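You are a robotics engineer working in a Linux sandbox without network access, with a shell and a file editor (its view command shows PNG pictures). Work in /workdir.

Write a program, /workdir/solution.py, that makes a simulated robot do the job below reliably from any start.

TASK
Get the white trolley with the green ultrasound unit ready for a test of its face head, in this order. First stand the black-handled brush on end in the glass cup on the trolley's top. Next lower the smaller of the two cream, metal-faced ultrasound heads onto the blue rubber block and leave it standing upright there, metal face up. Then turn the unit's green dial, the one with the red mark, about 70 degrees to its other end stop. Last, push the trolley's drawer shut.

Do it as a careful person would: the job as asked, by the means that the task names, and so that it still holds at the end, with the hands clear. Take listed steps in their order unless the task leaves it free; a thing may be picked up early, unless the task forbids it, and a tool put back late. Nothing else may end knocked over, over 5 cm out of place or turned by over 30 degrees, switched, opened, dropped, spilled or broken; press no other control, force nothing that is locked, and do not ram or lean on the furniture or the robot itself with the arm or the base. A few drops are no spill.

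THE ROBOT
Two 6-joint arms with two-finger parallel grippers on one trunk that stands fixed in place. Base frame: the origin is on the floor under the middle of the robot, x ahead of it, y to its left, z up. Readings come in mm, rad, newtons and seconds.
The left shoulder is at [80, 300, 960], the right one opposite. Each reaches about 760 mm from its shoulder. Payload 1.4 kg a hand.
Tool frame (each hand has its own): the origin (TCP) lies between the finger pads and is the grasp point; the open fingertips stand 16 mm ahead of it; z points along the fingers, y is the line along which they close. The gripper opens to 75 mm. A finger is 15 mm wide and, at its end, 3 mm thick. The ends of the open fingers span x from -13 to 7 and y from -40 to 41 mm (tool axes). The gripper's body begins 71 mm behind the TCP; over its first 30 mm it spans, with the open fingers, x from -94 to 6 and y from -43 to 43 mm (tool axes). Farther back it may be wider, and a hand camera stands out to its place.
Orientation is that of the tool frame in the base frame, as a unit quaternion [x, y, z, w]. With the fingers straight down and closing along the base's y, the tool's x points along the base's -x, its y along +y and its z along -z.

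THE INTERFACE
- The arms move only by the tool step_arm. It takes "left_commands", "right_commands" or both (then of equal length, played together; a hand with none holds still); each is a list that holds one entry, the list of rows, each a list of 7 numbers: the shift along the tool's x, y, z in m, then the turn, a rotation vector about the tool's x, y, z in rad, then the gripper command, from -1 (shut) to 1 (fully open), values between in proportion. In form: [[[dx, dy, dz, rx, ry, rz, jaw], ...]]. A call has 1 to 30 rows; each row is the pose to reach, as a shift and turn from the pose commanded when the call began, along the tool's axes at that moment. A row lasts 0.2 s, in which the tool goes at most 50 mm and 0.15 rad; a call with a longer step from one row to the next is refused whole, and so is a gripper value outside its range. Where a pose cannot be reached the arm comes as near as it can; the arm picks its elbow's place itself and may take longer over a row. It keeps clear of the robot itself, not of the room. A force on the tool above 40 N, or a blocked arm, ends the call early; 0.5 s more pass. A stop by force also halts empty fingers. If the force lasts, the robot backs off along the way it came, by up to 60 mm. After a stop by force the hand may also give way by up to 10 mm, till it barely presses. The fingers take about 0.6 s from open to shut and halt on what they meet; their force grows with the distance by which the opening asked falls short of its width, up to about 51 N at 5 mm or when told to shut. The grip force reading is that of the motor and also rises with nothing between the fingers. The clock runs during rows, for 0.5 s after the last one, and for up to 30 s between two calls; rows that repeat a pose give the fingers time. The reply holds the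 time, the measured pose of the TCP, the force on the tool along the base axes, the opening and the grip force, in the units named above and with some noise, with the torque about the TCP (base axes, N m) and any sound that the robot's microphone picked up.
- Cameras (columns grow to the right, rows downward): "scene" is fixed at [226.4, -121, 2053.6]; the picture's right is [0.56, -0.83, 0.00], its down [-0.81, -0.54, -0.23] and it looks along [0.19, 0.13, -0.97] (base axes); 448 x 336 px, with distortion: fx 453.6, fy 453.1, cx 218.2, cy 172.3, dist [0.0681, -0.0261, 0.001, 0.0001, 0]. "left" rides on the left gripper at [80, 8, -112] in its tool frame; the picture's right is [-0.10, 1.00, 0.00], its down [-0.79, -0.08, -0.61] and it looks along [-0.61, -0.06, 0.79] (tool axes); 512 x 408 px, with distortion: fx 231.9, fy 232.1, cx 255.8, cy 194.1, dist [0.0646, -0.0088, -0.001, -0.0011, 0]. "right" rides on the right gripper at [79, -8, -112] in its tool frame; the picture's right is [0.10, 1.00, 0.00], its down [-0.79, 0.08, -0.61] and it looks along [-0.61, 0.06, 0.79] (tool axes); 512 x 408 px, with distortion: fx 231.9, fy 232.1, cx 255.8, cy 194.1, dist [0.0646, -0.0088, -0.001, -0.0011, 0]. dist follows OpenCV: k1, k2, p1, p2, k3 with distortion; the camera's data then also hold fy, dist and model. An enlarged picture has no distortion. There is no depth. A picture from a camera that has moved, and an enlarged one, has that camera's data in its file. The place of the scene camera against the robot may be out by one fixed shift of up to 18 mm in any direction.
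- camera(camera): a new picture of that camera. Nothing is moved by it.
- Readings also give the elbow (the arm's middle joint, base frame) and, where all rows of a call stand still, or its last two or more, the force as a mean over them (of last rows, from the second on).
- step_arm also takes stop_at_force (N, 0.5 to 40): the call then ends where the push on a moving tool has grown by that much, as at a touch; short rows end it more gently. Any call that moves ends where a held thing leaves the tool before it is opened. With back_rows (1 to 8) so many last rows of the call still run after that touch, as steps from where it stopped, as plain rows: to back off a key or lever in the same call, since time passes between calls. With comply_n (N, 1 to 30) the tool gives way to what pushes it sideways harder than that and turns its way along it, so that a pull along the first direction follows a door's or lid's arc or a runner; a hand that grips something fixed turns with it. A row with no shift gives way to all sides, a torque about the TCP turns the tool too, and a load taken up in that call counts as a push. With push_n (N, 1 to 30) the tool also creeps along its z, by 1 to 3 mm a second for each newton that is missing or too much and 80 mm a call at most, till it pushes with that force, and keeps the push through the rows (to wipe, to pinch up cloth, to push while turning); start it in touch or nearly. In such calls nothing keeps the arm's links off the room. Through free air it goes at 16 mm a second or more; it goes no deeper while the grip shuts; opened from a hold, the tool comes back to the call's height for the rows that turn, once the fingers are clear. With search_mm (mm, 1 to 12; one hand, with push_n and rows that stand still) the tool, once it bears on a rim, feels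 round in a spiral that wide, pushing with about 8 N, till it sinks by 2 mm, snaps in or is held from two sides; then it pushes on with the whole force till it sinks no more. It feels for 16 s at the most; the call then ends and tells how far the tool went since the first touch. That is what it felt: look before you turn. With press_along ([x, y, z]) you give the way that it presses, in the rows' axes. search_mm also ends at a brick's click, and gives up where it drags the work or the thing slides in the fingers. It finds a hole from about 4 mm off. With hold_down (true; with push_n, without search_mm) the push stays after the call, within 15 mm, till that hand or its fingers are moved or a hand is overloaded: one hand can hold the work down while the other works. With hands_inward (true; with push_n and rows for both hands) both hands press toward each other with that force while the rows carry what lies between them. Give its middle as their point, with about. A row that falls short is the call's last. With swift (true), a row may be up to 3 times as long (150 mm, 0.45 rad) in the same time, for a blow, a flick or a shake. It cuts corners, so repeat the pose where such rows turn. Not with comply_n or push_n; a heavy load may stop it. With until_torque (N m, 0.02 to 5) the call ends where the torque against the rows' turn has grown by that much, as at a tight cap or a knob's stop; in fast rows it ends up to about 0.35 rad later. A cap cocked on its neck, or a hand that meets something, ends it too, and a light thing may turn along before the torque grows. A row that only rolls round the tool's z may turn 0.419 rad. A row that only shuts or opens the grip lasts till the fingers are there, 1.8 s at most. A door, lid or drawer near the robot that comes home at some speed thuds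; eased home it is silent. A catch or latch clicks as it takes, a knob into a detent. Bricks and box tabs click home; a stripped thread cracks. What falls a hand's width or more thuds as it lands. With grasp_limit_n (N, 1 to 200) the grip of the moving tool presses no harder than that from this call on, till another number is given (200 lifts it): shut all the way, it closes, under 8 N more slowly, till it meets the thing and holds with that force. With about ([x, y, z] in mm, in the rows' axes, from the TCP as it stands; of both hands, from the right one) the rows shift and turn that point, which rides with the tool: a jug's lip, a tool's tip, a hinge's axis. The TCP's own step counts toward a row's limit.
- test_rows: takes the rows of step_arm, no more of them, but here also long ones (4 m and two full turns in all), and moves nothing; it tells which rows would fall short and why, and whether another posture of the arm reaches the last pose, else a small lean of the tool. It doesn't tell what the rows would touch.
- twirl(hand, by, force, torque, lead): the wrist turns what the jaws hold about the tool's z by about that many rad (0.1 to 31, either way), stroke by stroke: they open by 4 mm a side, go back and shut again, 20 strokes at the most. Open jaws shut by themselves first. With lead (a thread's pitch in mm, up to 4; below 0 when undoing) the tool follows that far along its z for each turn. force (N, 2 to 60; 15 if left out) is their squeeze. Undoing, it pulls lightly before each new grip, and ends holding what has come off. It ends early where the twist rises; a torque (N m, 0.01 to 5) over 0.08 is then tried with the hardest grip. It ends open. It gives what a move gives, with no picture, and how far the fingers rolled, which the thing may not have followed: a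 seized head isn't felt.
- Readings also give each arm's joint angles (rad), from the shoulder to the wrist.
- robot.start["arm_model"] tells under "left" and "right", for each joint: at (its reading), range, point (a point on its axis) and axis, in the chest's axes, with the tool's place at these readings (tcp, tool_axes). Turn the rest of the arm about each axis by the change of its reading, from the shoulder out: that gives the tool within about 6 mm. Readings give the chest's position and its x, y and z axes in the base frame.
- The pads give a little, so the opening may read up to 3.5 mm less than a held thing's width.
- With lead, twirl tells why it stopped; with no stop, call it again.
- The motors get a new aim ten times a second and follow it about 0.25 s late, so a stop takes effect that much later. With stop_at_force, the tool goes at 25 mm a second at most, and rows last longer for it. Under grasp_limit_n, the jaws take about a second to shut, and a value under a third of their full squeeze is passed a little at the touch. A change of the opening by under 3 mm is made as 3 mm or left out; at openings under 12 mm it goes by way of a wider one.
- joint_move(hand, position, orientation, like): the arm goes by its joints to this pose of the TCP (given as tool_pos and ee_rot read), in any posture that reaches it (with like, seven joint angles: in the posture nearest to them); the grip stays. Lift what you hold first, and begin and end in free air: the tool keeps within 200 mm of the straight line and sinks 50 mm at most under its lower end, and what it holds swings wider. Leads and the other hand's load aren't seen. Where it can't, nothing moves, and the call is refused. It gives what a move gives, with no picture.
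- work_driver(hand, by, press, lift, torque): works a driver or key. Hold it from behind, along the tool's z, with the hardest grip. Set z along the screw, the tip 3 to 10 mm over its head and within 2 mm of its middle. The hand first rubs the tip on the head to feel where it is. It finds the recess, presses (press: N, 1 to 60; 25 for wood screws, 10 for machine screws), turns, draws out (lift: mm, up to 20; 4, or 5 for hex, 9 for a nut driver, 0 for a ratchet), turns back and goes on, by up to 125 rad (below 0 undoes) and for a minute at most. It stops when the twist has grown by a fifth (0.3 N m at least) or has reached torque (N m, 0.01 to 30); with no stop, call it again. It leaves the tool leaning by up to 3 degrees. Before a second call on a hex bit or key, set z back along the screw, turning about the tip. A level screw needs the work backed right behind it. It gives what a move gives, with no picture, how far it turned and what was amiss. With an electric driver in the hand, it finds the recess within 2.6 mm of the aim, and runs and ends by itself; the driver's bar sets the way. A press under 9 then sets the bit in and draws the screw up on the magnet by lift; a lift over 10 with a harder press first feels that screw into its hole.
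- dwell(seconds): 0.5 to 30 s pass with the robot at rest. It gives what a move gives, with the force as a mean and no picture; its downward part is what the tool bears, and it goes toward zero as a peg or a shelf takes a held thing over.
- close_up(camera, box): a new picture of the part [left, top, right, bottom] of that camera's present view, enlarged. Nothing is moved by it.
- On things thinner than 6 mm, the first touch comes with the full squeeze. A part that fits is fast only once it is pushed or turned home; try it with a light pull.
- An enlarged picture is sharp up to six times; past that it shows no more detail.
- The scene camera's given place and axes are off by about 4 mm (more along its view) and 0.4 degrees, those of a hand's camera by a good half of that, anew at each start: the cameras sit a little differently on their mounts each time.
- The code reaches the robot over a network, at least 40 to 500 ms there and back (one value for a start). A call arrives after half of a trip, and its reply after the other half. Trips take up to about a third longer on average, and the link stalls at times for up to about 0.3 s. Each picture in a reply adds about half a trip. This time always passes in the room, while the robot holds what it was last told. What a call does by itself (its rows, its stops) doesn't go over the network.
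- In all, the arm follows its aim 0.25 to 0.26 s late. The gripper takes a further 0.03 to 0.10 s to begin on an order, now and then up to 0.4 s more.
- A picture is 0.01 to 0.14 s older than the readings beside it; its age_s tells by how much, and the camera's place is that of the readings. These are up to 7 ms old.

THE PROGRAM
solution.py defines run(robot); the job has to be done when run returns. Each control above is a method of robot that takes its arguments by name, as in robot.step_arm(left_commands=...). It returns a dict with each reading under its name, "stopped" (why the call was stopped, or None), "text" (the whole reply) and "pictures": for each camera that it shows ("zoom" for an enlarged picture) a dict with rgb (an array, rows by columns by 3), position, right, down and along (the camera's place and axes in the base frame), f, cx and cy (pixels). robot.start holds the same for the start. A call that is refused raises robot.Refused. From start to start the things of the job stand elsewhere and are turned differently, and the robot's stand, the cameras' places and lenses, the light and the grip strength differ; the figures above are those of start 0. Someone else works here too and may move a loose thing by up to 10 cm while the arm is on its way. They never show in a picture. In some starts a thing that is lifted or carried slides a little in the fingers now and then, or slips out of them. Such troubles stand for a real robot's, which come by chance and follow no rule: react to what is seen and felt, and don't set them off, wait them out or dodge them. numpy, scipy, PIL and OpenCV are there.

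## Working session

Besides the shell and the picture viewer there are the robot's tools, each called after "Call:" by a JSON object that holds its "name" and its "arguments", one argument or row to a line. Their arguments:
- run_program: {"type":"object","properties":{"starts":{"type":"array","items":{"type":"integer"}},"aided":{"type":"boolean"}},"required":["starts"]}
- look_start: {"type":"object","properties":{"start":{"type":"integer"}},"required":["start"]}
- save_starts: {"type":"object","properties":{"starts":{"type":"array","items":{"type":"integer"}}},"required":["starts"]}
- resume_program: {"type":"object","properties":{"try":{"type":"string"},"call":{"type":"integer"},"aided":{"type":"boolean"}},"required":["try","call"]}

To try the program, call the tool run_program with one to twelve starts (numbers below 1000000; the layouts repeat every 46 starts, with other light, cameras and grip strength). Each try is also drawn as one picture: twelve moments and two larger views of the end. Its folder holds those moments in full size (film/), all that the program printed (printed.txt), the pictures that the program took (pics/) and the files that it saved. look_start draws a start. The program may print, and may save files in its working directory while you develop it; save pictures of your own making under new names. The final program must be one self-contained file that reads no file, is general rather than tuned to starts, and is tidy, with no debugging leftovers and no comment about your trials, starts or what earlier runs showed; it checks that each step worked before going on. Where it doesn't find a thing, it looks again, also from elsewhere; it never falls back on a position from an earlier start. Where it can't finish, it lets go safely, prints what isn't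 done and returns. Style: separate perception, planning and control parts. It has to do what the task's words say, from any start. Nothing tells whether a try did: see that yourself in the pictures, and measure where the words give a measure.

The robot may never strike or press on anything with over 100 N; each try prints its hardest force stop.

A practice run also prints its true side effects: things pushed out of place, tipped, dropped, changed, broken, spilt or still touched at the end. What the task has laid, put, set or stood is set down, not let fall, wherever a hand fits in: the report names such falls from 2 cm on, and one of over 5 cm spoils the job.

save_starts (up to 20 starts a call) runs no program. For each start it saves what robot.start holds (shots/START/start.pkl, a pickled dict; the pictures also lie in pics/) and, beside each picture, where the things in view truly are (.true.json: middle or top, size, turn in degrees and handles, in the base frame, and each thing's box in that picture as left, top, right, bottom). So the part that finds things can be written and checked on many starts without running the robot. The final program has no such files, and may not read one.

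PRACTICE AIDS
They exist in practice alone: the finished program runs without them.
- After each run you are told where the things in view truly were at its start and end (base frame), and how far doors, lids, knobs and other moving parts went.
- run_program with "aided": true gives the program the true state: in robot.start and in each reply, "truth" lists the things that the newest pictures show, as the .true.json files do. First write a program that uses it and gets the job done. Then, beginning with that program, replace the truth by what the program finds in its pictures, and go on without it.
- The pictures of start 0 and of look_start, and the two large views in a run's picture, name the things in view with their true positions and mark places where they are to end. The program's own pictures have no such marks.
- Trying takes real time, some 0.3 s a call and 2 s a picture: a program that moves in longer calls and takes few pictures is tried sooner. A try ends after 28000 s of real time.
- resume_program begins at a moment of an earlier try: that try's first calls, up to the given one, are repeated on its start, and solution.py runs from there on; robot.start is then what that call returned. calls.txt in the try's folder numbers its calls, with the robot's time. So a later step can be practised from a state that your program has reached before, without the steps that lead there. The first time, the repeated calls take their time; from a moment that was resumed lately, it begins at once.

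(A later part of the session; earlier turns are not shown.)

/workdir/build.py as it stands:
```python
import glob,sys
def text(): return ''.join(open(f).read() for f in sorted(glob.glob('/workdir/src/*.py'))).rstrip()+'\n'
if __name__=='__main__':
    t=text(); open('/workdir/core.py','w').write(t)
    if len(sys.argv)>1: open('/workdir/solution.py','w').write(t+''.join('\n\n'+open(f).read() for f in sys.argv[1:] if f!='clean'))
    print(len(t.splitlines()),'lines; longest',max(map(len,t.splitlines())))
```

```bash
cd /workdir && wc -l src/* && cat src/7_job.py
```

```text
   112 src/1_geometry.py
   208 src/2_models.py
   287 src/3_views.py
   239 src/4_things.py
   414 src/5_planning.py
   279 src/6_control.py
   557 src/7_job.py
  2096 total
# ======================================================================================================================
# The job
# ======================================================================================================================

STRIP = np.array([[-230, 200, 850], [-230, 100, 805], [-190, 10, 890], [-190, 10, 790]])
LEDGE = np.array([[-120, 20, 770], [0, 20, 770], [120, 20, 770], [230, 20, 770]])
Looks = namedtuple('Looks', 'finders shown fit middle')
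LOOKS = {'head': Looks([find_head, find_fallen_head], (.3, .3, .45), (.78, .45, .53), 90),
         'block': Looks([find_block], .55, .75, 30),
         'cup': Looks([find_cup], (.75, .4, .7), (.72, 0, .58), 60),
         'brush': Looks([find_lying_brush], (.25, .5, 0, .2), (.6, .35, 0, .5), 100)}
HELD = {'brush': (BRUSH, (.3, 0, 0, .2), (.6, 0, 0, .5)), 'head': (HEAD, (.3, .2, .45), (.6, .4, .58))}


class Job:
    def __init__(self, robot):
        self.rng, readings = np.random.default_rng(0), dict(robot.start)
        self.hands = {side: Hand(robot, side, readings) for side in ('left', 'right')}
        self.eyes = Eyes(robot, self.hands, self.screens, self.rng)
        self.things, self.handled, self.drawer = {}, set(), None
        self.posts = {side: [] for side in self.hands}
        self.delivered, self.bristles_down, self.dial_way = set(), False, None

    # ---- moving about

    def other(self, hand):
        return self.hands['left' if hand.side == 'right' else 'right']

    def planner(self, hand, opening=None, other_at_rest=False):
        room, other = obstacles(self.things, self.drawer or 0), self.other(hand)
        if self.drawer is None:
            room['unseen'] = [[-280, 280, KNOB[Y] - DRAWER_TRAVEL, 0, 0, TOP - 20, 0]]
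        if self.is_lost('head'):
            room['lost'] = [[-280, 280, -15, 260, TOP, TOP + HEAD_HEIGHT, 0]]
        planner = Planner(hand.arm, self.eyes.calibration, room,
                          (other.arm, other.arm.rest if other_at_rest else other.joints()),
                          hand.width() if opening is None else opening)
        return planner.holding(*hand.hold[:2]) if hand.hold else planner

    def planners(self, opening):
        return [self.planner(hand, opening, True) for hand in self.hands.values()]

    def margin(self, hand):
        return (55, 35, 25)[min(self.eyes.aligned[hand.side], 2)]

    def travel(self, hand, goal, pace=0.85):
        hand.restate_aim()
        planner = self.planner(hand)
        for extra in (15, 0, -12) if hand.hold else (5, -3, -12):
            route = planner.route(hand.joints(), goal, self.margin(hand) + extra, self.rng)
            if route is not None:
                return hand.travel(route, pace)
        raise Setback(f'there is no way for the {hand.side} arm')

    def rest(self, hand):
        """Takes an empty hand out of the other's way."""
        if not hand.hold and np.abs(hand.joints() - hand.arm.rest).max() > 8 * DEG:
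            self.travel(hand, hand.arm.rest)

    def take_post(self, hand, targets, but=None, **wishes):
        """Brings a hand to where its camera sees the targets."""
        self.rest(self.other(hand))
        plan = plan_view(self.planner(hand), hand.joints(), np.array(targets, float), np.r_[SOLIDS, self.screens(but)],
                         self.margin(hand) + 5, self.posts[hand.side][-4:], self.rng, **wishes)
        if plan:
            self.posts[hand.side].append(plan.joints[0])
            self.travel(hand, plan.joints[0])
        return plan is not None

    def start_on(self, hand, plan, opening):
        """Brings a hand to the first pose of a plan."""
        self.rest(self.other(hand))
        hand.grip(opening)
        self.travel(hand, plan.joints[0])

    # ---- looking

    def middle(self, name):
        return carry(self.things[name], [(0, 0, LOOKS[name].middle)])[0]

    def screens(self, but=None):
        """Boxes round the known things, as they block the view."""
        sizes = {'head': (20, HEAD_HEIGHT), 'block': (42, BLOCK_HEIGHT), 'cup': (26, CUP_HEIGHT)}
        frames = self.things | {h.hold.name: h.tool() @ h.hold.pose for h in self.hands.values() if h.hold}
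        boxes = [post(*frame[:3, 3], frame[Z, 3] + sizes[name][1], 0, sizes[name][0])[:6]
                 for name, frame in frames.items() if name != but and name in sizes and not lies(frame)]
        return np.reshape(boxes + list(drawer_walls(self.drawer) if self.drawer and but != 'drawer' else []), (-1, 6))

    def spot(self, name, views, lost=False, lenience=0.):
        """Notes where a thing is, if these views show it. A glimpse only confirms the cup's or the block's place."""
        looks, known = LOOKS[name], self.things.get(name)
        finders = looks.finders if lost else [looks.finders[-1 if known is not None and lies(known) else 0]]
        views = [view.behind(self.screens(name)) for view in views]
        if not views:
            return False
        match = max((finder(views, self.rng) for finder in finders), key=lambda found: found.score)
        if match.sure(np.subtract(looks.shown, 0 if name in HELD else lenience), looks.fit):
            self.things[name] = match.pose
            return True
        return (name not in HELD and known is not None and length((match.pose - known)[:3, 3]) < 16
                and match.shown[0] > .25 and match.fit[0] > .55)

    def locate(self, name):
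        """Finds a thing afresh: where it was, else all over the trolley, from other places too if need be."""
        areas = [LEDGE, STRIP] if name == 'brush' else [STRIP, LEDGE]
        if name in self.handled:
            areas.insert(1, grid((-170, 0, 170), [-15 - self.drawer / 2], [TRAY]))
        near = [[self.middle(name)]] * 3 if name in self.things else []
        free = [hand for hand in self.hands.values() if not hand.hold]
        for attempt, targets in enumerate(near + [area for area in areas for _ in free] * 2):
            lost = attempt >= len(near)
            if attempt:
                self.take_post(free[attempt % len(free)], targets, name)
            views = self.eyes.views(np.mean(targets, 0), 400 if lost else 170)
            if self.spot(name, views, lost and name in self.handled, min(0.1 * attempt, 0.4)):
                return self.things[name]
        if name not in self.handled:
            raise Trouble(f'the {name} was not found')
        self.widen_drawer(f'the {name} was not found')
        return self.locate(name)

    def glances(self, what, targets, span, hand, **wishes):
        """Yields views of the targets: from where the cameras are, then from one other place after another."""
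        for attempt in range(7):
            if attempt:
                self.take_post(hand if attempt % 2 else self.other(hand), targets, what, distance=(170, 350), **wishes)
            yield [view.behind(self.screens(what)) for view in self.eyes.views(np.mean(targets, 0), span)]

    def inspect(self, what, finder, targets, span, shown, fit, hand):
        """Matches a shape near the targets; None if no view shows it."""
        for attempt, views in enumerate(self.glances(what, targets, span, hand)):
            match = finder(views, self.rng) if views else None
            if match and match.sure(shown, np.multiply(fit, 1 if attempt < 5 else 0.9)):
                return match
        return None

    def read_dial(self, hand):
        for views in self.glances('dial', [DIAL], 40, hand, along=FRONT):
            angle = find_mark(views)
            if angle is not None:
                return angle
        raise Trouble("the dial's mark was not seen")

    def read_drawer(self, hand):
        out = 160 if self.drawer is None else self.drawer
        match = self.inspect('drawer', find_drawer, [KNOB - (0, out * part, 0) for part in (0.5, 1)], 100 + out / 2,
                             (.6, .3), (.7, .7), hand)
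        if not match:
            raise Trouble("the drawer's knob was not seen")
        self.drawer = max(match.values[0], 0)
        return match.values[0]

    def find_trolley(self):
        for withdraw in (Hand.rise, Hand.swing_out):
            for hand in self.hands.values():
                withdraw(hand)
            if self.eyes.find_trolley() or self.eyes.find_trolley():
                return
        raise Trouble('the trolley was not found')

    def survey(self):
        """Lets each arm learn its errors from several views of the trolley, and finds the things."""
        views = []
        for hand in self.hands.values():
            for targets in [np.r_[STRIP[2:], LEDGE], STRIP, LEDGE] * 2:
                if self.eyes.aligned[hand.side] < 3 and self.take_post(hand, targets, distance=(220, 520)):
                    views += self.eyes.views(targets.mean(0), 1000, [hand.side])
                    self.spot('head', views)
        for name in LOOKS:
            if not self.spot(name, views):
                self.locate(name)
        self.read_drawer(self.hands['right'])

    # ---- holding

    def holder(self, name):
        return next((hand for hand in self.hands.values() if hand.hold and hand.hold.name == name), None)

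    def is_lost(self, name):
        return name not in self.things and not self.holder(name)

    def close_in(self, hand, name, pick, opening, gap):
        """Comes up to a thing in two stages, looking at it anew from each; returns the path to where it now is."""
        planned, tools = self.things[name], pick.tools
        body = carry(planned, BALLS[name][:, :3])
        self.start_on(hand, pick, opening)
        self.handled.add(name)
        self.delivered.discard(name)
        for stage in range(2):
            if stage:
                hand.line(pose(place=gap * unit(tools[0, :3, 3] - tools[-1, :3, 3])) @ tools[-1], 0.35, 3)
            cameras = [hand.side], [self.other(hand).side, 'scene']
            if not any(self.spot(name, self.eyes.views(self.middle(name), 170, names)) for names in cameras):
                raise Setback(f'the {name} is not where it was')
            change = self.things[name] @ inverse(planned)
            if length(carry(change, body) - body).max() > 12:
                raise Setback(f'the {name} has been moved')
            tools = change @ pick.tools
        return tools

    def grasp(self, hand, name, tools, opening):
        hand.grip(0, 35)
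        hand.hold = Hold(name, inverse(tools[-1]) @ self.things.pop(name), tools, opening)
        self.check_hold(hand)

    def lift(self, hand):
        """Takes a thing that lay on its side out from under any edge, and up the way that the hand came."""
        name, held, tools, _ = hand.hold
        hand.line(shift(y=-overhang(name, tools[-1] @ held)) @ [shift(z=6) @ tools[-1], tools[0]], 0.3)
        self.check_hold(hand)

    def check_hold(self, hand):
        if not hand.has_hold():
            raise Setback(f'the {hand.hold.name} is not in the fingers')

    def review_hold(self, hand, views):
        """Notes how the held thing now lies in the fingers, if the views show it."""
        self.check_hold(hand)
        shape, shown, fit = HELD[hand.hold.name]
        views = [view.behind(self.screens(hand.hold.name)) for view in views]
        match = find_held(views, shape, hand.tool(), hand.hold.pose, self.rng) if views else None
        if match and match.sure(shown, fit):
            hand.hold = hand.hold._replace(pose=inverse(hand.tool()) @ match.pose)
            return True
        return False

    def release(self, hand):
        """Opens the fingers and draws them back."""
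        name, held, _, opening = hand.hold
        self.things[name], hand.hold = hand.tool() @ held, None
        hand.grip(opening)
        hand.retreat(60 if name == 'brush' else 75)

    def put_down(self, hand, tools):
        """Sets the held thing down along a path like the one for picking it up."""
        self.rest(self.other(hand))
        self.travel(hand, self.planner(hand).joints(tools[0])[0], 0.5)
        hand.line(shift(z=12) @ tools[-1], 0.3, 3)
        hand.line(shift(z=-4) @ tools[-1], 0.15)
        self.release(hand)

    # ---- the brush

    def pinch_brush(self, hand, pick):
        """The fingertips feel for the board twice, wide and then nearly shut, so that they close below the middle.

        A leaning hand aims a little beyond the brush, so that its higher finger comes down behind it."""
        tools = self.close_in(hand, 'brush', pick, BRUSH_OPENING, 18)
        low = shift(*6 * tools[-1, Z, Y] * tools[-1, :2, Y], -2) @ tools[-1]
        hand.line(low, 0.15)
        hand.grip(15)
        hand.line(low, 0.15, force=-3 * UP)
        self.grasp(hand, 'brush', tools, BRUSH_OPENING)
        self.lift(hand)

    def drag_brush(self):
        """Draws the brush away from the unit under shut fingertips."""
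        for looked in (False, True):
            plan, hand = self.choose('brush', [plan_brush_drag(p, self.things['brush']) for p in self.planners(0)])
            self.start_on(hand, plan, 0)
            if not looked:
                self.locate('brush')
        hand.line(plan.tools[1], 0.25, 2)
        hand.line(shift(z=-8) @ plan.tools[2], 0.12)
        hand.line(shift(y=-6, z=-6) @ plan.tools[3], 0.12, force=FRONT - 3 * UP)
        self.things['brush'] = plan.tools[3] @ inverse(plan.tools[2]) @ self.things['brush']
        hand.line(plan.tools[4], 0.3)

    def take_brush(self):
        """Picks up the brush for the cup; if that goes badly from where it lies, it is first brought elsewhere."""
        for attempt in range(6):
            brush = self.locate('brush')
            scene = self.planners(BRUSH_OPENING), brush, self.things['cup']
            upright, upended, shifted = plan_brush(*scene, False), None, None
            if not upright or upright.cost > 6:
                upended, shifted = plan_brush(*scene, True), attempt < 4 and plan_brush_shift(*scene)
            move = cheapest([upright, upended, shifted])
            if not move and in_drawer(brush):
                self.widen_drawer('the brush is out of reach')
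            elif not move or move.pick.cost > 12 and self.middle('brush')[Y] > 35 and attempt < 3:
                self.drag_brush()
            else:
                hand, self.bristles_down = self.hands[move.side], move is upended
                self.pinch_brush(hand, move.pick)
                if move is not shifted:
                    return hand
                self.put_down(hand, move.place.tools)
        raise Trouble('the brush could not be brought within reach')

    def stand_brush(self):
        if self.is_lost('brush') and 'brush' in self.delivered and self.brush_stands(self.hands['left']):
            return
        hand = self.holder('brush') or self.take_brush()
        for _ in range(5):
            place = plan_brush_place(self.planner(hand, BRUSH_OPENING, True), self.things['cup'], hand.hold.pose,
                                     self.bristles_down, hand.joints())
            if not place:
                self.put_down(hand, hand.hold.way_back)
                raise Setback('the brush, as it was held, could not go into the cup')
            end = hand.hold.pose @ brush_end(self.bristles_down)
            off = length((hand.tool() @ end - place.tools[0] @ end)[:3, 3])
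            if off < 12 and np.abs(hand.joints() - place.joints[0]).max() < 0.4:
                break
            self.rest(self.other(hand))
            self.travel(hand, place.joints[0], 0.5)
            views = self.eyes.views(self.middle('cup') + 70 * UP, 190)
            self.review_hold(hand, views)
            if not self.spot('cup', views):
                self.locate('cup')
        else:
            raise Setback('the brush could not be brought over the cup')
        self.rest(self.other(hand))
        self.delivered.add('brush')
        hand.line(place.tools[[0, -2]], 0.25, 3)
        self.check_hold(hand)
        self.release(hand)
        if not self.brush_stands(hand):
            self.things.pop('brush')
            raise Setback('the brush is not standing in the cup')

    def brush_stands(self, hand):
        """Bristles down, the ferrule is inside the amber glass, where its colour doesn't tell."""
        def finder(views, rng):
            match = find_standing_brush(views, self.things['cup'], self.bristles_down, rng)
            return match if match.score > 900 else None

        gold = 0 if self.bristles_down else .5
        match = self.inspect('cup', finder, [self.middle('cup') + 60 * UP], 150, (.2, gold, 0, .2),
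                             (.25 if gold else .4, gold, 0, .58), hand)
        if match:
            self.things['brush'] = match.pose
        return match is not None

    # ---- the head

    def take_head(self):
        head = self.locate('head')
        opening = NECK_OPENING if lies(head) else HEAD_OPENING
        move = plan_head(self.planners(opening), head, self.things['block'])
        if not move and in_drawer(head):
            self.widen_drawer('the head is out of reach')
            return self.take_head()
        if not move:
            raise Setback('the head is out of reach')
        hand = self.hands[move.side]
        tools = self.close_in(hand, 'head', move.pick, opening, 42)
        hand.line(tools[-1], 0.25, 2.5)
        self.grasp(hand, 'head', tools, opening)
        if lies(head):
            self.lift(hand)
            self.travel(hand, move.place.joints[0], 0.4)
        return hand

    def head_path(self, hand):
        _, held, _, opening = hand.hold
        place = plan_head_carry(self.planner(hand, opening), hand.tool() @ held, self.things['block'], held)
        if not place:
            self.put_down(hand, hand.hold.way_back)
            raise Setback('the head, as it was held, could not go onto the block')
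        return place.tools

    def review_head(self, hand):
        """Looks at the block and, best from the side, at the held head; returns how far it is off and leans."""
        middle = self.middle('block') + 90 * UP
        beside = self.eyes.views(middle, 130, [self.other(hand).side])
        views = beside + self.eyes.views(middle, 170, [hand.side])
        if not self.review_hold(hand, beside):
            self.review_hold(hand, views)
        if not self.spot('block', views):
            self.locate('block')
        head = hand.tool() @ hand.hold.pose
        return length((head - self.things['block'])[:2, 3]), np.arccos(min(head[Z, Z], 1))

    def set_head(self):
        if self.is_lost('head') and 'head' in self.delivered and self.head_stands(self.hands['left']):
            return
        hand = self.holder('head') or self.take_head()
        hand.line(self.head_path(hand)[1], 0.25)
        self.review_hold(hand, self.eyes.views(carry(hand.tool() @ hand.hold.pose, [70 * UP])[0], 170, [hand.side]))
        for first in (True, False, False, False, False, False):
            tools = self.head_path(hand)
            hand.line(tools[1], 0.25, 4)
            self.delivered.add('head')
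            hand.line(tools[2:4] if first else tools[3], 0.3, 2.5)
            if first:
                self.take_post(self.other(hand), self.middle('block') + np.outer((0, 70, 150), UP), 'head',
                               along=hand.tool()[:3, Y])
            off, lean = self.review_head(hand)
            if off < 10 and lean < 2.5 * DEG:
                down = shift(z=TOP + BLOCK_HEIGHT - (hand.tool() @ hand.hold.pose)[Z, 3]) @ hand.tool()
                hand.line(shift(z=-6) @ down, 0.12)
                off, lean = self.review_head(hand)
                if off < 18 and lean < 3.5 * DEG:
                    break
        else:
            raise Setback('the head could not be brought upright over the block')
        self.release(hand)
        if not self.head_stands(hand):
            self.things.pop('head')
            raise Setback('the head is not standing on the block')

    def head_stands(self, hand):
        def finder(views, rng):
            return find_head(views, rng, TOP + BLOCK_HEIGHT)

        match = self.inspect('head', finder, [self.middle('block') + 100 * UP], 150, *LOOKS['head'][1:3], hand)
        if match:
            self.things['head'] = match.pose
        return match is not None and length((match.pose - self.things['block'])[:2, 3]) < 32

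    # ---- the dial and the drawer

    def choose(self, what, plans):
        """The cheapest of the two arms' plans, and that arm."""
        options = [(plan, hand) for plan, hand in zip(plans, self.hands.values()) if plan]
        if not options:
            raise Trouble(f'the {what} is out of reach')
        return min(options, key=lambda option: option[0].cost)

    def twist_dial(self, hand, plan):
        self.start_on(hand, plan, DIAL_OPENING)
        hand.line(plan.tools[1] @ shift(z=-22), 0.3, 3)
        self.eyes.views(DIAL, 1000, [hand.side])
        hand.line(plan.tools[1], 0.15, 2.5)
        if not WIDTHS['dial'][0] < hand.grip(0, 25) < WIDTHS['dial'][1]:
            raise Setback('the dial is not in the fingers')
        hand.line(plan.tools[2:-1], 0.5)
        hand.grip(DIAL_OPENING)
        hand.line(plan.tools[-1], 0.25)

    def rub_dial(self, hand, plan, force):
        """Rolls the dial under the edge of a finger that bears down on it with that force."""
        self.start_on(hand, plan, RUB_OPENING)
        hand.line(plan.tools[1], 0.15, 2)
        hand.line(plan.tools[2], 0.1)
        hand.line(hand.tool(), 0.25, force=-force * UP)
        hand.line(plan.tools[3], 0.1, force=force * (unit(plan.tools[3, :3, 3] - plan.tools[2, :3, 3]) / 2 - UP))
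        hand.line(plan.tools[4:], 0.2)

    def turn_dial(self):
        """The mark sweeps evenly about upright. It is stroked across until the dial clicks or goes no further."""
        angle, stalls, force = self.read_dial(self.hands['right']), 0, 6
        way = self.dial_way = self.dial_way or -np.sign(angle)
        for _ in range(9):
            stroke = np.clip(DIAL_SWEEP / 2 - way * angle, 0, DIAL_SWEEP - 6 * DEG) + 20 * DEG
            twists = [plan_dial(planner, way * stroke) for planner in self.planners(DIAL_OPENING)]
            plans = twists if any(twists) else [plan_dial_rub(planner, way) for planner in self.planners(RUB_OPENING)]
            plan, hand = self.choose('dial', plans)
            clicks = hand.clicks
            if any(twists):
                self.twist_dial(hand, plan)
            else:
                self.rub_dial(hand, plan, force)
            before, angle = angle, self.read_dial(hand)
            stalls = stalls + 1 if way * (angle - before) < 6 * DEG else 0
            force = min(force + 3 * stalls, 15)
            if way * angle > DIAL_SWEEP / 2 - 12 * DEG and (hand.clicks > clicks or stalls > 1):
                return
        raise Trouble('the dial does not go to its other stop')

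    def widen_drawer(self, trouble):
        """Pulls the drawer further out, to get at what has fallen into it; if it is out already, that is trouble."""
        more = min(WIDE_OPEN - self.drawer, 55)
        if more < 20:
            raise Trouble(trouble)
        plan, hand = self.choose('drawer', [plan_drawer_pull(p, self.drawer, more) for p in self.planners(0)])
        self.start_on(hand, plan, 0)
        hand.line(plan.tools[2], 0.25, 3)
        for extra in (4, 20, 40):
            hand.line(shift(y=-extra) @ plan.tools[3], 0.2)
            if hand.tool()[Y, 3] < plan.tools[3][Y, 3] + 10:
                break
        hand.line(shift(y=hand.tool()[Y, 3] + 20 - plan.tools[4][Y, 3]) @ plan.tools[4:], 0.25)
        before, self.drawer = self.drawer, self.drawer + more
        moved = shift(y=before - self.read_drawer(hand))
        self.things.update({name: moved @ frame for name, frame in self.things.items() if in_drawer(frame)})
        if self.drawer < before + 10:
            raise Setback('the drawer did not come out')

    def shut_drawer(self):
        """Pushes ever harder until the catch clicks, and then looks from afar."""
        out = self.read_drawer(self.hands['right'])
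        self.drawer = 0.
        planners, self.drawer = self.planners(0), out
        plan, hand = self.choose('drawer', [plan_drawer(planner, out) for planner in planners])
        self.start_on(hand, plan, 0)
        clicks = hand.clicks
        for beyond in (6, 16, 28, 42, 58):
            hand.line(shift(y=beyond) @ plan.tools[-1], 0.25)
            if hand.clicks > clicks or hand.force() > 30:
                break
        self.drawer = max(plan.tools[-1][Y, 3] - hand.tool()[Y, 3], 0)
        felt_home = hand.clicks > clicks or self.drawer < 3
        hand.line(shift(y=-50 - self.drawer) @ plan.tools[-1], 0.3)
        self.rest(hand)
        if self.read_drawer(hand) > (15 if felt_home else 6):
            raise Setback('the drawer is not shut')

    # ---- after a setback, and at the end

    def back_off(self):
        """Opens fingers that hold nothing of use, and draws them back."""
        for hand in self.hands.values():
            if hand.opening < BRUSH_OPENING and not hand.has_hold():
                hand.hold = None
                hand.grip(min(hand.width() + BRUSH_OPENING, OPEN))
                hand.retreat(50)

    def clear_hands(self):
        for hand in self.hands.values():
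            if hand.hold:
                self.put_down(hand, hand.hold.way_back)
        for hand in self.hands.values():
            self.rest(hand)

    def last_look(self):
        """Checks that the later steps have left the brush and the head standing."""
        for name, stands in (('brush', self.brush_stands), ('head', self.head_stands)):
            if not stands(self.hands['left']):
                raise Trouble(f'the {name} is no longer seen standing in its place')

    def persist(self, step):
        """Carries out a step, trying again after setbacks; if one comes twice running, from the very start."""
        setbacks = []
        for attempt in range(10):
            try:
                if attempt:
                    self.back_off()
                if attempt > 1 and setbacks[-1] == setbacks[-2]:
                    self.clear_hands()
                return step()
            except Setback as setback:
                setbacks.append(str(setback))
                print(f'Setback: {setback}')
        raise Trouble('no attempt worked')


def run(robot):
    job, failures = Job(robot), (Trouble, Setback, robot.Refused)
    steps = [('stand the brush in the cup', job.stand_brush), ('set the face head on the block', job.set_head),
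             ('turn the dial', job.turn_dial), ('shut the drawer', job.shut_drawer),
             ('see that it all still holds', job.last_look)]
    try:
        job.find_trolley()
        job.persist(job.survey)
        while steps:
            job.persist(steps[0][1])
            steps.pop(0)
        print('The job is done.')
    except failures as trouble:
        print(f'Stopped: {trouble}. Not done:', '; '.join(name for name, _ in steps))
    try:
        if job.eyes.calibration:
            job.back_off()
            job.persist(job.clear_hands)
    except failures as trouble:
        print(f'The hands could not be cleared: {trouble}')
```

```bash
cd /workdir && ls runs | tail -20; cat lg.sh; cat mk.sh
```

```text
023_start152
023_start157
024_start111
024_start139
024_start153
024_start154
024_start157
024_start162
025_start147
025_start149
025_start155
025_start160
025_start161
025_start163
025_start164
025_start165
025_start167
025_start168
025_start170
025_start171
#!/bin/bash
# usage: lg.sh run_dir from to
awk -v a=${2:-0} -v b=${3:-9999} '{n=substr($1,2)+0} n>=a && n<=b' runs/$1/log.txt | grep -v "   pic " | sed -e 's/  */ /g' -e 's/\[ /[/g' -e 's/ \]/]/g' | cut -c1-${4:-170}
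#!/bin/bash
# usage: mk.sh mode...  -> solution.py with harness and the given self-made mishaps
python build.py harness.py
if [ $# -gt 0 ]; then echo "_MODES = '$*'.split()" >> solution.py; cat inject.py >> solution.py; fi
```

```bash
cd /workdir && cat src/1_geometry.py src/2_models.py
```

```text
"""Gets the ultrasound trolley ready: brush into the cup, face head onto the block, dial turned, drawer shut.

Lengths are in mm, angles in rad. All work is done in the trolley's frame: x runs along its front from left to
right, y from its front to its back, z up from the floor. Parts: geometry, models, perception, planning, control, job.
"""
import copy
from collections import namedtuple

import cv2
import numpy as np
from scipy.linalg import block_diag
from scipy.sparse.csgraph import dijkstra
from scipy.spatial.transform import Rotation

# ======================================================================================================================
# Geometry
# ======================================================================================================================

X, Y, Z = 0, 1, 2
UP, FRONT = np.array([0., 0., 1.]), np.array([0., -1., 0.])
DEG = np.pi / 180


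def unit(v):
    v = np.asarray(v, float)
    return v / (np.linalg.norm(v, axis=-1, keepdims=True) + 1e-12)


def length(v):
    return np.linalg.norm(v, axis=-1)


def vectors(x, y, z):
    return np.stack(np.broadcast_arrays(x, y, z), -1).astype(float)


def grid(*axes):
    return np.stack(np.meshgrid(*axes, indexing='ij'), -1).reshape(-1, len(axes)).astype(float)


def pose(turn=np.eye(3), place=(0., 0., 0.)):
    """One 4x4 pose or a stack of them."""
    turn, place = np.asarray(turn, float), np.asarray(place, float)
    result = np.zeros(np.broadcast_shapes(turn.shape[:-2], place.shape[:-1]) + (4, 4))
    result[..., :3, :3], result[..., :3, 3], result[..., 3, 3] = turn, place, 1
    return result


def shift(x=0., y=0., z=0.):
    return pose(place=vectors(x, y, z))


def spin(axis, angle):
    angle = np.asarray(angle, float)
    i, j = (axis + 1) % 3, (axis + 2) % 3
    result = np.zeros(angle.shape + (4, 4))
    result[..., axis, axis] = result[..., 3, 3] = 1
    result[..., i, i] = result[..., j, j] = np.cos(angle)
    result[..., j, i], result[..., i, j] = np.sin(angle), -np.sin(angle)
    return result


def inverse(frame):
    back = np.swapaxes(frame[..., :3, :3], -1, -2)
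    return pose(back, -(back @ frame[..., :3, 3:])[..., 0])


def carry(frame, points):
    """Points (n x 3) of a frame, or of each of a stack of frames, in the outer frame."""
    return np.asarray(points, float) @ np.swapaxes(frame[..., :3, :3], -1, -2) + frame[..., None, :3, 3]


def facing(place, z_axis, x_hint):
    z_axis = unit(z_axis)
    y_axis = unit(np.cross(z_axis, x_hint))
    return pose(np.stack(np.broadcast_arrays(np.cross(y_axis, z_axis), y_axis, z_axis), -1), place)


def nudged(frame, change):
    """The frame turned about its own origin by change[:3] and moved by change[3:], both in the outer axes."""
    turn = Rotation.from_rotvec(change[..., :3].reshape(-1, 3)).as_matrix().reshape(change.shape[:-1] + (3, 3))
    return pose(turn @ frame[..., :3, :3], frame[..., :3, 3] + change[..., 3:])


def difference(frame, reference):
    """The change that nudges the reference into the frame."""
    turn = frame[..., :3, :3] @ np.swapaxes(reference[..., :3, :3], -1, -2)
    moved = frame[..., :3, 3] - reference[..., :3, 3]
    return np.concatenate([Rotation.from_matrix(turn.reshape(-1, 3, 3)).as_rotvec().reshape(moved.shape), moved], -1)


def slide(start, end, steps):
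    """Poses along the straight way from start to end, both included; for stacks, along the second axis."""
    change = difference(end, start)[..., None, :] * np.linspace(0, 1, steps + 1)[:, None]
    return nudged(start[..., None, :, :], change)


def ray_entry(eye, rays, boxes):
    """Where each ray first enters each box, in lengths of that ray; infinite for a miss."""
    boxes = np.asarray(boxes, np.float32) - np.repeat(eye, 2).astype(np.float32)
    slope = 1 / np.where(np.abs(rays) < 1e-9, 1e-9, rays).astype(np.float32)
    near, far = 0., np.inf
    for axis in (X, Y, Z):
        low, high = slope[..., axis, None] * boxes[:, 2 * axis], slope[..., axis, None] * boxes[:, 2 * axis + 1]
        near, far = np.maximum(near, np.minimum(low, high)), np.minimum(far, np.maximum(low, high))
    return np.where(near < far, near, np.inf)


def chain(start, end, count, radius):
    return [(*centre, radius) for centre in np.linspace(start, end, count)]


# ======================================================================================================================
# Models: the arms
# ======================================================================================================================

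class Arm:
    """Kinematics of one arm in the base frame. Joints: yaw, three pitches, wrist swing, roll."""
    SHOULDER, UPPER, FORE, ELBOW, WRIST, TOOL_X, TOOL_Z = 20., 264., 245., 60., 74.2, 43.8, 166.1
    JOINTS = [0, 1, 3, 4, 5, 6]
    ZERO = np.array([0, 0, 0, 0, np.pi / 2, 0])
    RANGE = np.array([[-2.583, 3.019], [-1.536, 2.059], [0.035, 3.054], [-1.536, 1.536], [0.035, 3.107],
                      [-2.059, 2.059]])
    MASSES = [((0, 0, 130), 1.2), ((-55, 0, 130), 0.9), ((-30, 0, 55), 0.45), ((0, 0, 10), 0.4), ((-40, 0, -85), 0.7)]

    def __init__(self, side):
        self.side = side
        mirror = 1 if side == 'left' else -1
        self.base = np.array([60., 300. * mirror, 960.])
        self.sign = np.array([-mirror, 1, 1, 1, -mirror, -mirror])
        ends = (self.RANGE - self.ZERO[:, None]) * self.sign[:, None]
        self.low, self.high = ends.min(1), ends.max(1)
        self.rest = np.array([22. * mirror, -8, 98, 80, 0, 45 * mirror]) * DEG

    def links(self, q):
        """Frames of the upper arm, the forearm, the two wrist links and the tool."""
        q = np.moveaxis(np.asarray(q, float), -1, 0)
        upper = shift(*self.base) @ spin(Z, q[0]) @ shift(x=self.SHOULDER) @ spin(Y, q[1])
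        fore = upper @ shift(z=self.UPPER) @ spin(Y, q[2])
        wrist = fore @ shift(x=-self.ELBOW, z=self.FORE) @ spin(Y, q[3])
        swing = wrist @ shift(z=self.WRIST) @ spin(X, q[4])
        return [upper, fore, wrist, swing, swing @ spin(Z, q[5]) @ shift(x=self.TOOL_X, z=self.TOOL_Z)]

    def tool(self, q):
        return self.links(q)[-1]

    def balls(self, q, parts, frame=np.eye(4)):
        """Balls fixed to the links, in the base frame or as carried by another."""
        return np.concatenate([carry_balls(frame @ link, part) for link, part in zip(self.links(q), parts)],
                              -2).astype(np.float32)

    def solve(self, tool):
        """Joint angles for tool poses, and how far the elbow is from stretched (negative: out of reach)."""
        turn = tool[..., :3, :3]
        wrist = tool[..., :3, 3] - turn[..., Z] * self.TOOL_Z - turn[..., X] * self.TOOL_X - self.base
        yaw = np.arctan2(wrist[..., Y], wrist[..., X])
        local = spin(Z, -yaw)[..., :3, :3] @ turn
        pitch = np.arctan2(local[..., X, Z], local[..., Z, Z]) % (2 * np.pi)
        out = length(wrist[..., :2]) - self.SHOULDER - self.WRIST * np.sin(pitch)
        rise = wrist[..., Z] - self.WRIST * np.cos(pitch)
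        fore = np.hypot(self.FORE, self.ELBOW)
        cosine = (out ** 2 + rise ** 2 - self.UPPER ** 2 - fore ** 2) / (2 * self.UPPER * fore)
        bend = np.arccos(np.clip(cosine, -1, 1))
        shoulder = np.arctan2(out, rise) - np.arctan2(fore * np.sin(bend), self.UPPER + fore * np.cos(bend))
        elbow = bend + np.arctan2(self.ELBOW, self.FORE)
        q = np.stack([yaw, shoulder, elbow, pitch - shoulder - elbow, -np.arcsin(np.clip(local[..., Y, Z], -1, 1)),
                      np.arctan2(local[..., Y, X], local[..., Y, Y])], -1)
        return q, np.where(cosine > 1, 1 - cosine, bend)

    def weight(self, q):
        """Torque of the arm's own weight on each joint (N m)."""
        links = self.links(q)
        torque = np.zeros(np.shape(q))
        for joint, (link, axis) in enumerate([(0, Y), (1, Y), (2, Y), (3, X), (3, Z)], start=1):
            for frame, (centre, mass) in list(zip(links, self.MASSES))[joint - 1:]:
                lever = (carry(frame, [centre])[..., 0, :] - links[link][..., :3, 3]) / 1000
                torque[..., joint] += (links[link][..., :3, axis] * np.cross(lever, -9.81 * mass * UP)).sum(-1)
        return torque


LINK_BALLS = [np.array(balls, float) for balls in (
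    chain((0, 0, 60), (0, 0, 264), 5, 40),
    chain((0, 0, 0), (-55, 0, 55), 2, 42) + chain((-60, 0, 90), (-60, 0, 245), 6, 37),
    chain((0, 0, 30), (-60, 0, 45), 3, 27) + chain((-45, 0, 72), (-65, 0, 72), 2, 37),
    chain((0, 0, -5), (0, 0, 65), 4, 32))]
PALM_BALLS = np.array([(88, 0, -122, 24)] + chain((0, 0, -122), (60, 0, -122), 4, 9)
                      + [(x, y, -86, 17) for x in (-8, -32, -56, -80) for y in (-28, 0, 28)], float)
ROUGH_BALLS = [part[::2] for part in LINK_BALLS] + [np.array(
    [(88, 0, -122, 24)] + [(x, y, -80, 26) for x in (-12, -72) for y in (-26, 26)]
    + [(-4, y, z, 22) for y in (-24, 24) for z in (-38, -4)], float)]
FINGER_SECTIONS = [(14, 4, (-6, -1, 4)), (7, 6, (-10, -3, 3)), (-2, 9, (-14, 1)), (-14, 12, (-20, 0)),
                   (-28, 16, (-28, -2)), (-44, 20, (-42, -22, -3)), (-62, 24, (-80, -55, -30, -5))]
FINGER_HULL = [(6, 0, 16), (6, 3, 16), (-8, 0, 16), (-8, 3, 16), (7, 0, -72), (7, 26, -68), (-90, 0, -62),
               (-90, 26, -62), (6, 20, -45)]
PALM_HULL = grid((-94, 8), (-46, 46), (-74, -100))
TRUNK = [[-75, 165, -430, 430, 780, 880, 0], [-100, 50, -60, 60, 0, 2500, 30], [60, 60, 300, 300, 860, 1000, 62],
         [60, 60, -300, -300, 860, 1000, 62], [-3000, 3000, -3000, 3000, 1500, 3000, 0]]
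OPEN, FINGERTIP = 75., 16.


def finger_balls(opening):
    return np.array([(x, side * (opening + thick) / 2, z, thick / 2)
                     for side in (-1, 1) for z, thick, xs in FINGER_SECTIONS for x in xs])


def carry_balls(frame, balls):
    centres = carry(frame, balls[:, :3])
    return np.concatenate([centres, np.broadcast_to(balls[:, 3:], centres.shape[:-1] + (1,))], -1)


# ======================================================================================================================
# Models: the trolley and the things on it. Boxes are [x from, x to, y from, y to, z from, z to].
# ======================================================================================================================

TOP = 765.
BOARD = [-277, 277, -13, 379, 747.3, TOP]
UNIT = [-160, 250, 61, 321, 782, 1032.7]
PANEL = [-144.8, 234.5, 59, 61, 815.5, 900.7]
SCREEN = [23.3, 217, 231, 232, 1080, 1179]
MONITOR = [12, 228, 232, 255, 1069, 1190]
RAILS = [[-298, -283, 0, 364, 798, 822], [283, 298, 0, 364, 798, 822]]
POSTS = [[x, x + 21, y, y + 36, 0, 824] for x in (-301, 280) for y in (-20.5, 348)]
DRAWER_FRONT = np.array([-275.6, 275.6, -21.4, -7.5, 637.5, 744.2])
KNOB, DRAWER_TRAVEL, TRAY = np.array([0, -38.5, 708]), 270., 650.
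DIAL = np.array([170, 40.5, 853])
DIAL_RADIUS, DIAL_SWEEP, MARK_HEIGHT = 11., 70 * DEG, 1.4
BUTTONS = [np.array([45, 55.8, 857]), np.array([-95, 55.6, 857])]
SOLIDS = np.array([UNIT, PANEL, BOARD] + RAILS + POSTS + [MONITOR], float)


def drawer_walls(out):
    """The front and the two sides of the drawer when it is that far out."""
    front = DRAWER_FRONT - (0, 0, out, out, 0, 0)
    return np.array([front] + [[x, x + 28, front[2], BOARD[2], *front[4:]] for x in (-276, 248)])


def ground(y):
    """The height that a thing lies at when its middle is that far back: on the trolley's top or in the drawer."""
    return np.where(y > BOARD[2] - 3, TOP, TRAY)


def in_drawer(frame):
    return frame[Z, 3] < DRAWER_FRONT[5]


def lies(frame):
    return abs(frame[Z, Z]) < 0.5


def lathe(tint, profile, weight=1., step=3.):
    """A patch of colour on a surface of revolution about z, from a profile of (height, radius)."""
    points, normals = [], []
    for (z0, r0), (z1, r1) in zip(profile, profile[1:]):
        rings = max(round(np.hypot(z1 - z0, r1 - r0) / step), 1)
        for t in (np.arange(rings) + .5) / rings:
            radius = r0 + t * (r1 - r0)
            count = max(round(2 * np.pi * radius / step), 1)
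            angle = (np.arange(count) + 0.618 * len(points)) * 2 * np.pi / count
            points.append(vectors(radius * np.cos(angle), radius * np.sin(angle), z0 + t * (z1 - z0)))
            normals.append(unit(vectors((z1 - z0) * np.cos(angle), (z1 - z0) * np.sin(angle), r0 - r1)))
    return tint, np.concatenate(points), np.concatenate(normals), weight * step ** 2


def sheet(tint, points, normal, area):
    return tint, points, np.tile(np.array(normal, float), (len(points), 1)), area


class Outline:
    """The edges that a body of revolution shows: its two sides, and rims given as (height, radius, upward lean)."""

    def __init__(self, profile, rims):
        heights, radii = np.array(profile, float).T
        self.z = np.arange(heights[0] + 1.5, heights[-1], 3)
        self.radius = np.interp(self.z, heights, radii)
        self.flare = np.interp(self.z + .5, heights, radii) - np.interp(self.z - .5, heights, radii)
        angle = np.arange(24) * np.pi / 12
        outward = vectors(np.cos(angle), np.sin(angle), 0)
        self.rim = np.concatenate([outward * radius + z * UP for z, radius, _ in rims])
        self.rim_normal = np.concatenate([outward + lean * UP for _, _, lean in rims])

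    def seen_from(self, eyes):
        """Points, tangents and the length of edge that each stands for, for eyes (n x 1 x 3) in the body's frame."""
        cosine = (self.radius + self.flare * (eyes[..., Z] - self.z)) / (length(eyes[..., :2]) + 1e-6)
        parts = []
        for side in (-1, 1):
            angle = np.arctan2(eyes[..., Y], eyes[..., X]) + side * np.arccos(np.clip(cosine, -1, 1))
            outward = vectors(np.cos(angle), np.sin(angle), 0)
            points = outward * self.radius[:, None] + self.z[:, None] * UP
            parts.append((points, outward * self.flare[:, None] + UP,
                          3 * (np.abs(cosine) < 1) * length(unit(eyes - points)[..., :2])))
        rim = np.broadcast_to(self.rim, (len(eyes),) + self.rim.shape)
        front = (self.rim_normal * (eyes - rim)).sum(-1) > 0
        parts.append((rim, unit(np.cross(UP, rim)), front * length(rim[..., :2]) * np.pi / 12))
        return [np.concatenate(part, 1) for part in zip(*parts)]


Shape = namedtuple('Shape', 'patches outline', defaults=[None])
BRUSH_LENGTH, FERRULE = 175., 128.
HEAD_HEIGHT, CUP_HEIGHT, CUP_FLOOR, BLOCK_HEIGHT = 138., 90., 7., 36.
BRUSH = Shape([lathe('dark', [(1, 3.6), (115, 5)], 1, 2), lathe('gold', [(117, 5.2), (140, 5.2)], 4, 2),
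               lathe('hair', [(144, 4), (172, 4)], 1, 2)],
              Outline([(0, 3.6), (115, 5), (140, 5.2)], [(0, 3, -1), (116, 5.2, 0), (140.5, 5.2, 0)]))
HEAD = Shape([lathe('plain', [(4, 13.5), (12, 16.3), (75, 15.4), (106, 23.7), (118, 24)], 0.5, 4),
              lathe('sage', [(119, 25), (130, 25), (130, 22)], 4, 2.5)],
             Outline([(0, 9.5), (4, 13.5), (12, 16.3), (75, 15.4), (106, 23.7), (118, 24.2), (120, 25), (130, 25)],
                     [(0, 9.5, -0.6), (119, 24.7, 0), (130, 24.7, 0.5), (138, 20.5, 3)]))
CUP = Shape([lathe('amber', [(2, 29), (90, 31.5), (90, 0)], 1, 4), lathe('clear', [(0, 39), (5, 35)], 5, 4)],
            Outline([(0, 29), (90, 31.5)], [(0, 29, 0), (90, 31.5, 9)]))
BLOCK_TOP = grid(*[np.arange(-40, 41, 4)] * 2, [BLOCK_HEIGHT])
BLOCK_SIDE = grid([42], np.arange(-36, 37, 4), np.arange(14, 33, 4))
BLOCK = Shape([sheet('blue', BLOCK_TOP[length(BLOCK_TOP[:, :2]) < 52], UP, 16)] + [
    sheet('blue', carry(spin(Z, a), BLOCK_SIDE), (np.cos(a), np.sin(a), 0), 16) for a in np.arange(4) * np.pi / 2])
DRAWER_KNOB = Shape([lathe('black', [(-7, 14.5), (-2, 14), (0, 10), (0, 0)], 1, 2),
                     sheet('pale', grid(np.r_[-60:-33:4, 36:61:4], np.arange(-20, 21, 4), [-17]), UP, 4),
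                     sheet('pale', grid(np.arange(-60, 61, 4), [36], (-28, -24, -20)), (0, 1, 0), 6)])
BALLS = {'brush': np.array(chain((0, 0, 5), (0, 0, 169), 12, 6)),
         'head': np.array(chain((0, 0, 15), (0, 0, 85), 4, 18) + [(0, 0, 105, 23), (0, 0, 121, 25)])}
NO_BALLS = np.zeros((0, 4))
```

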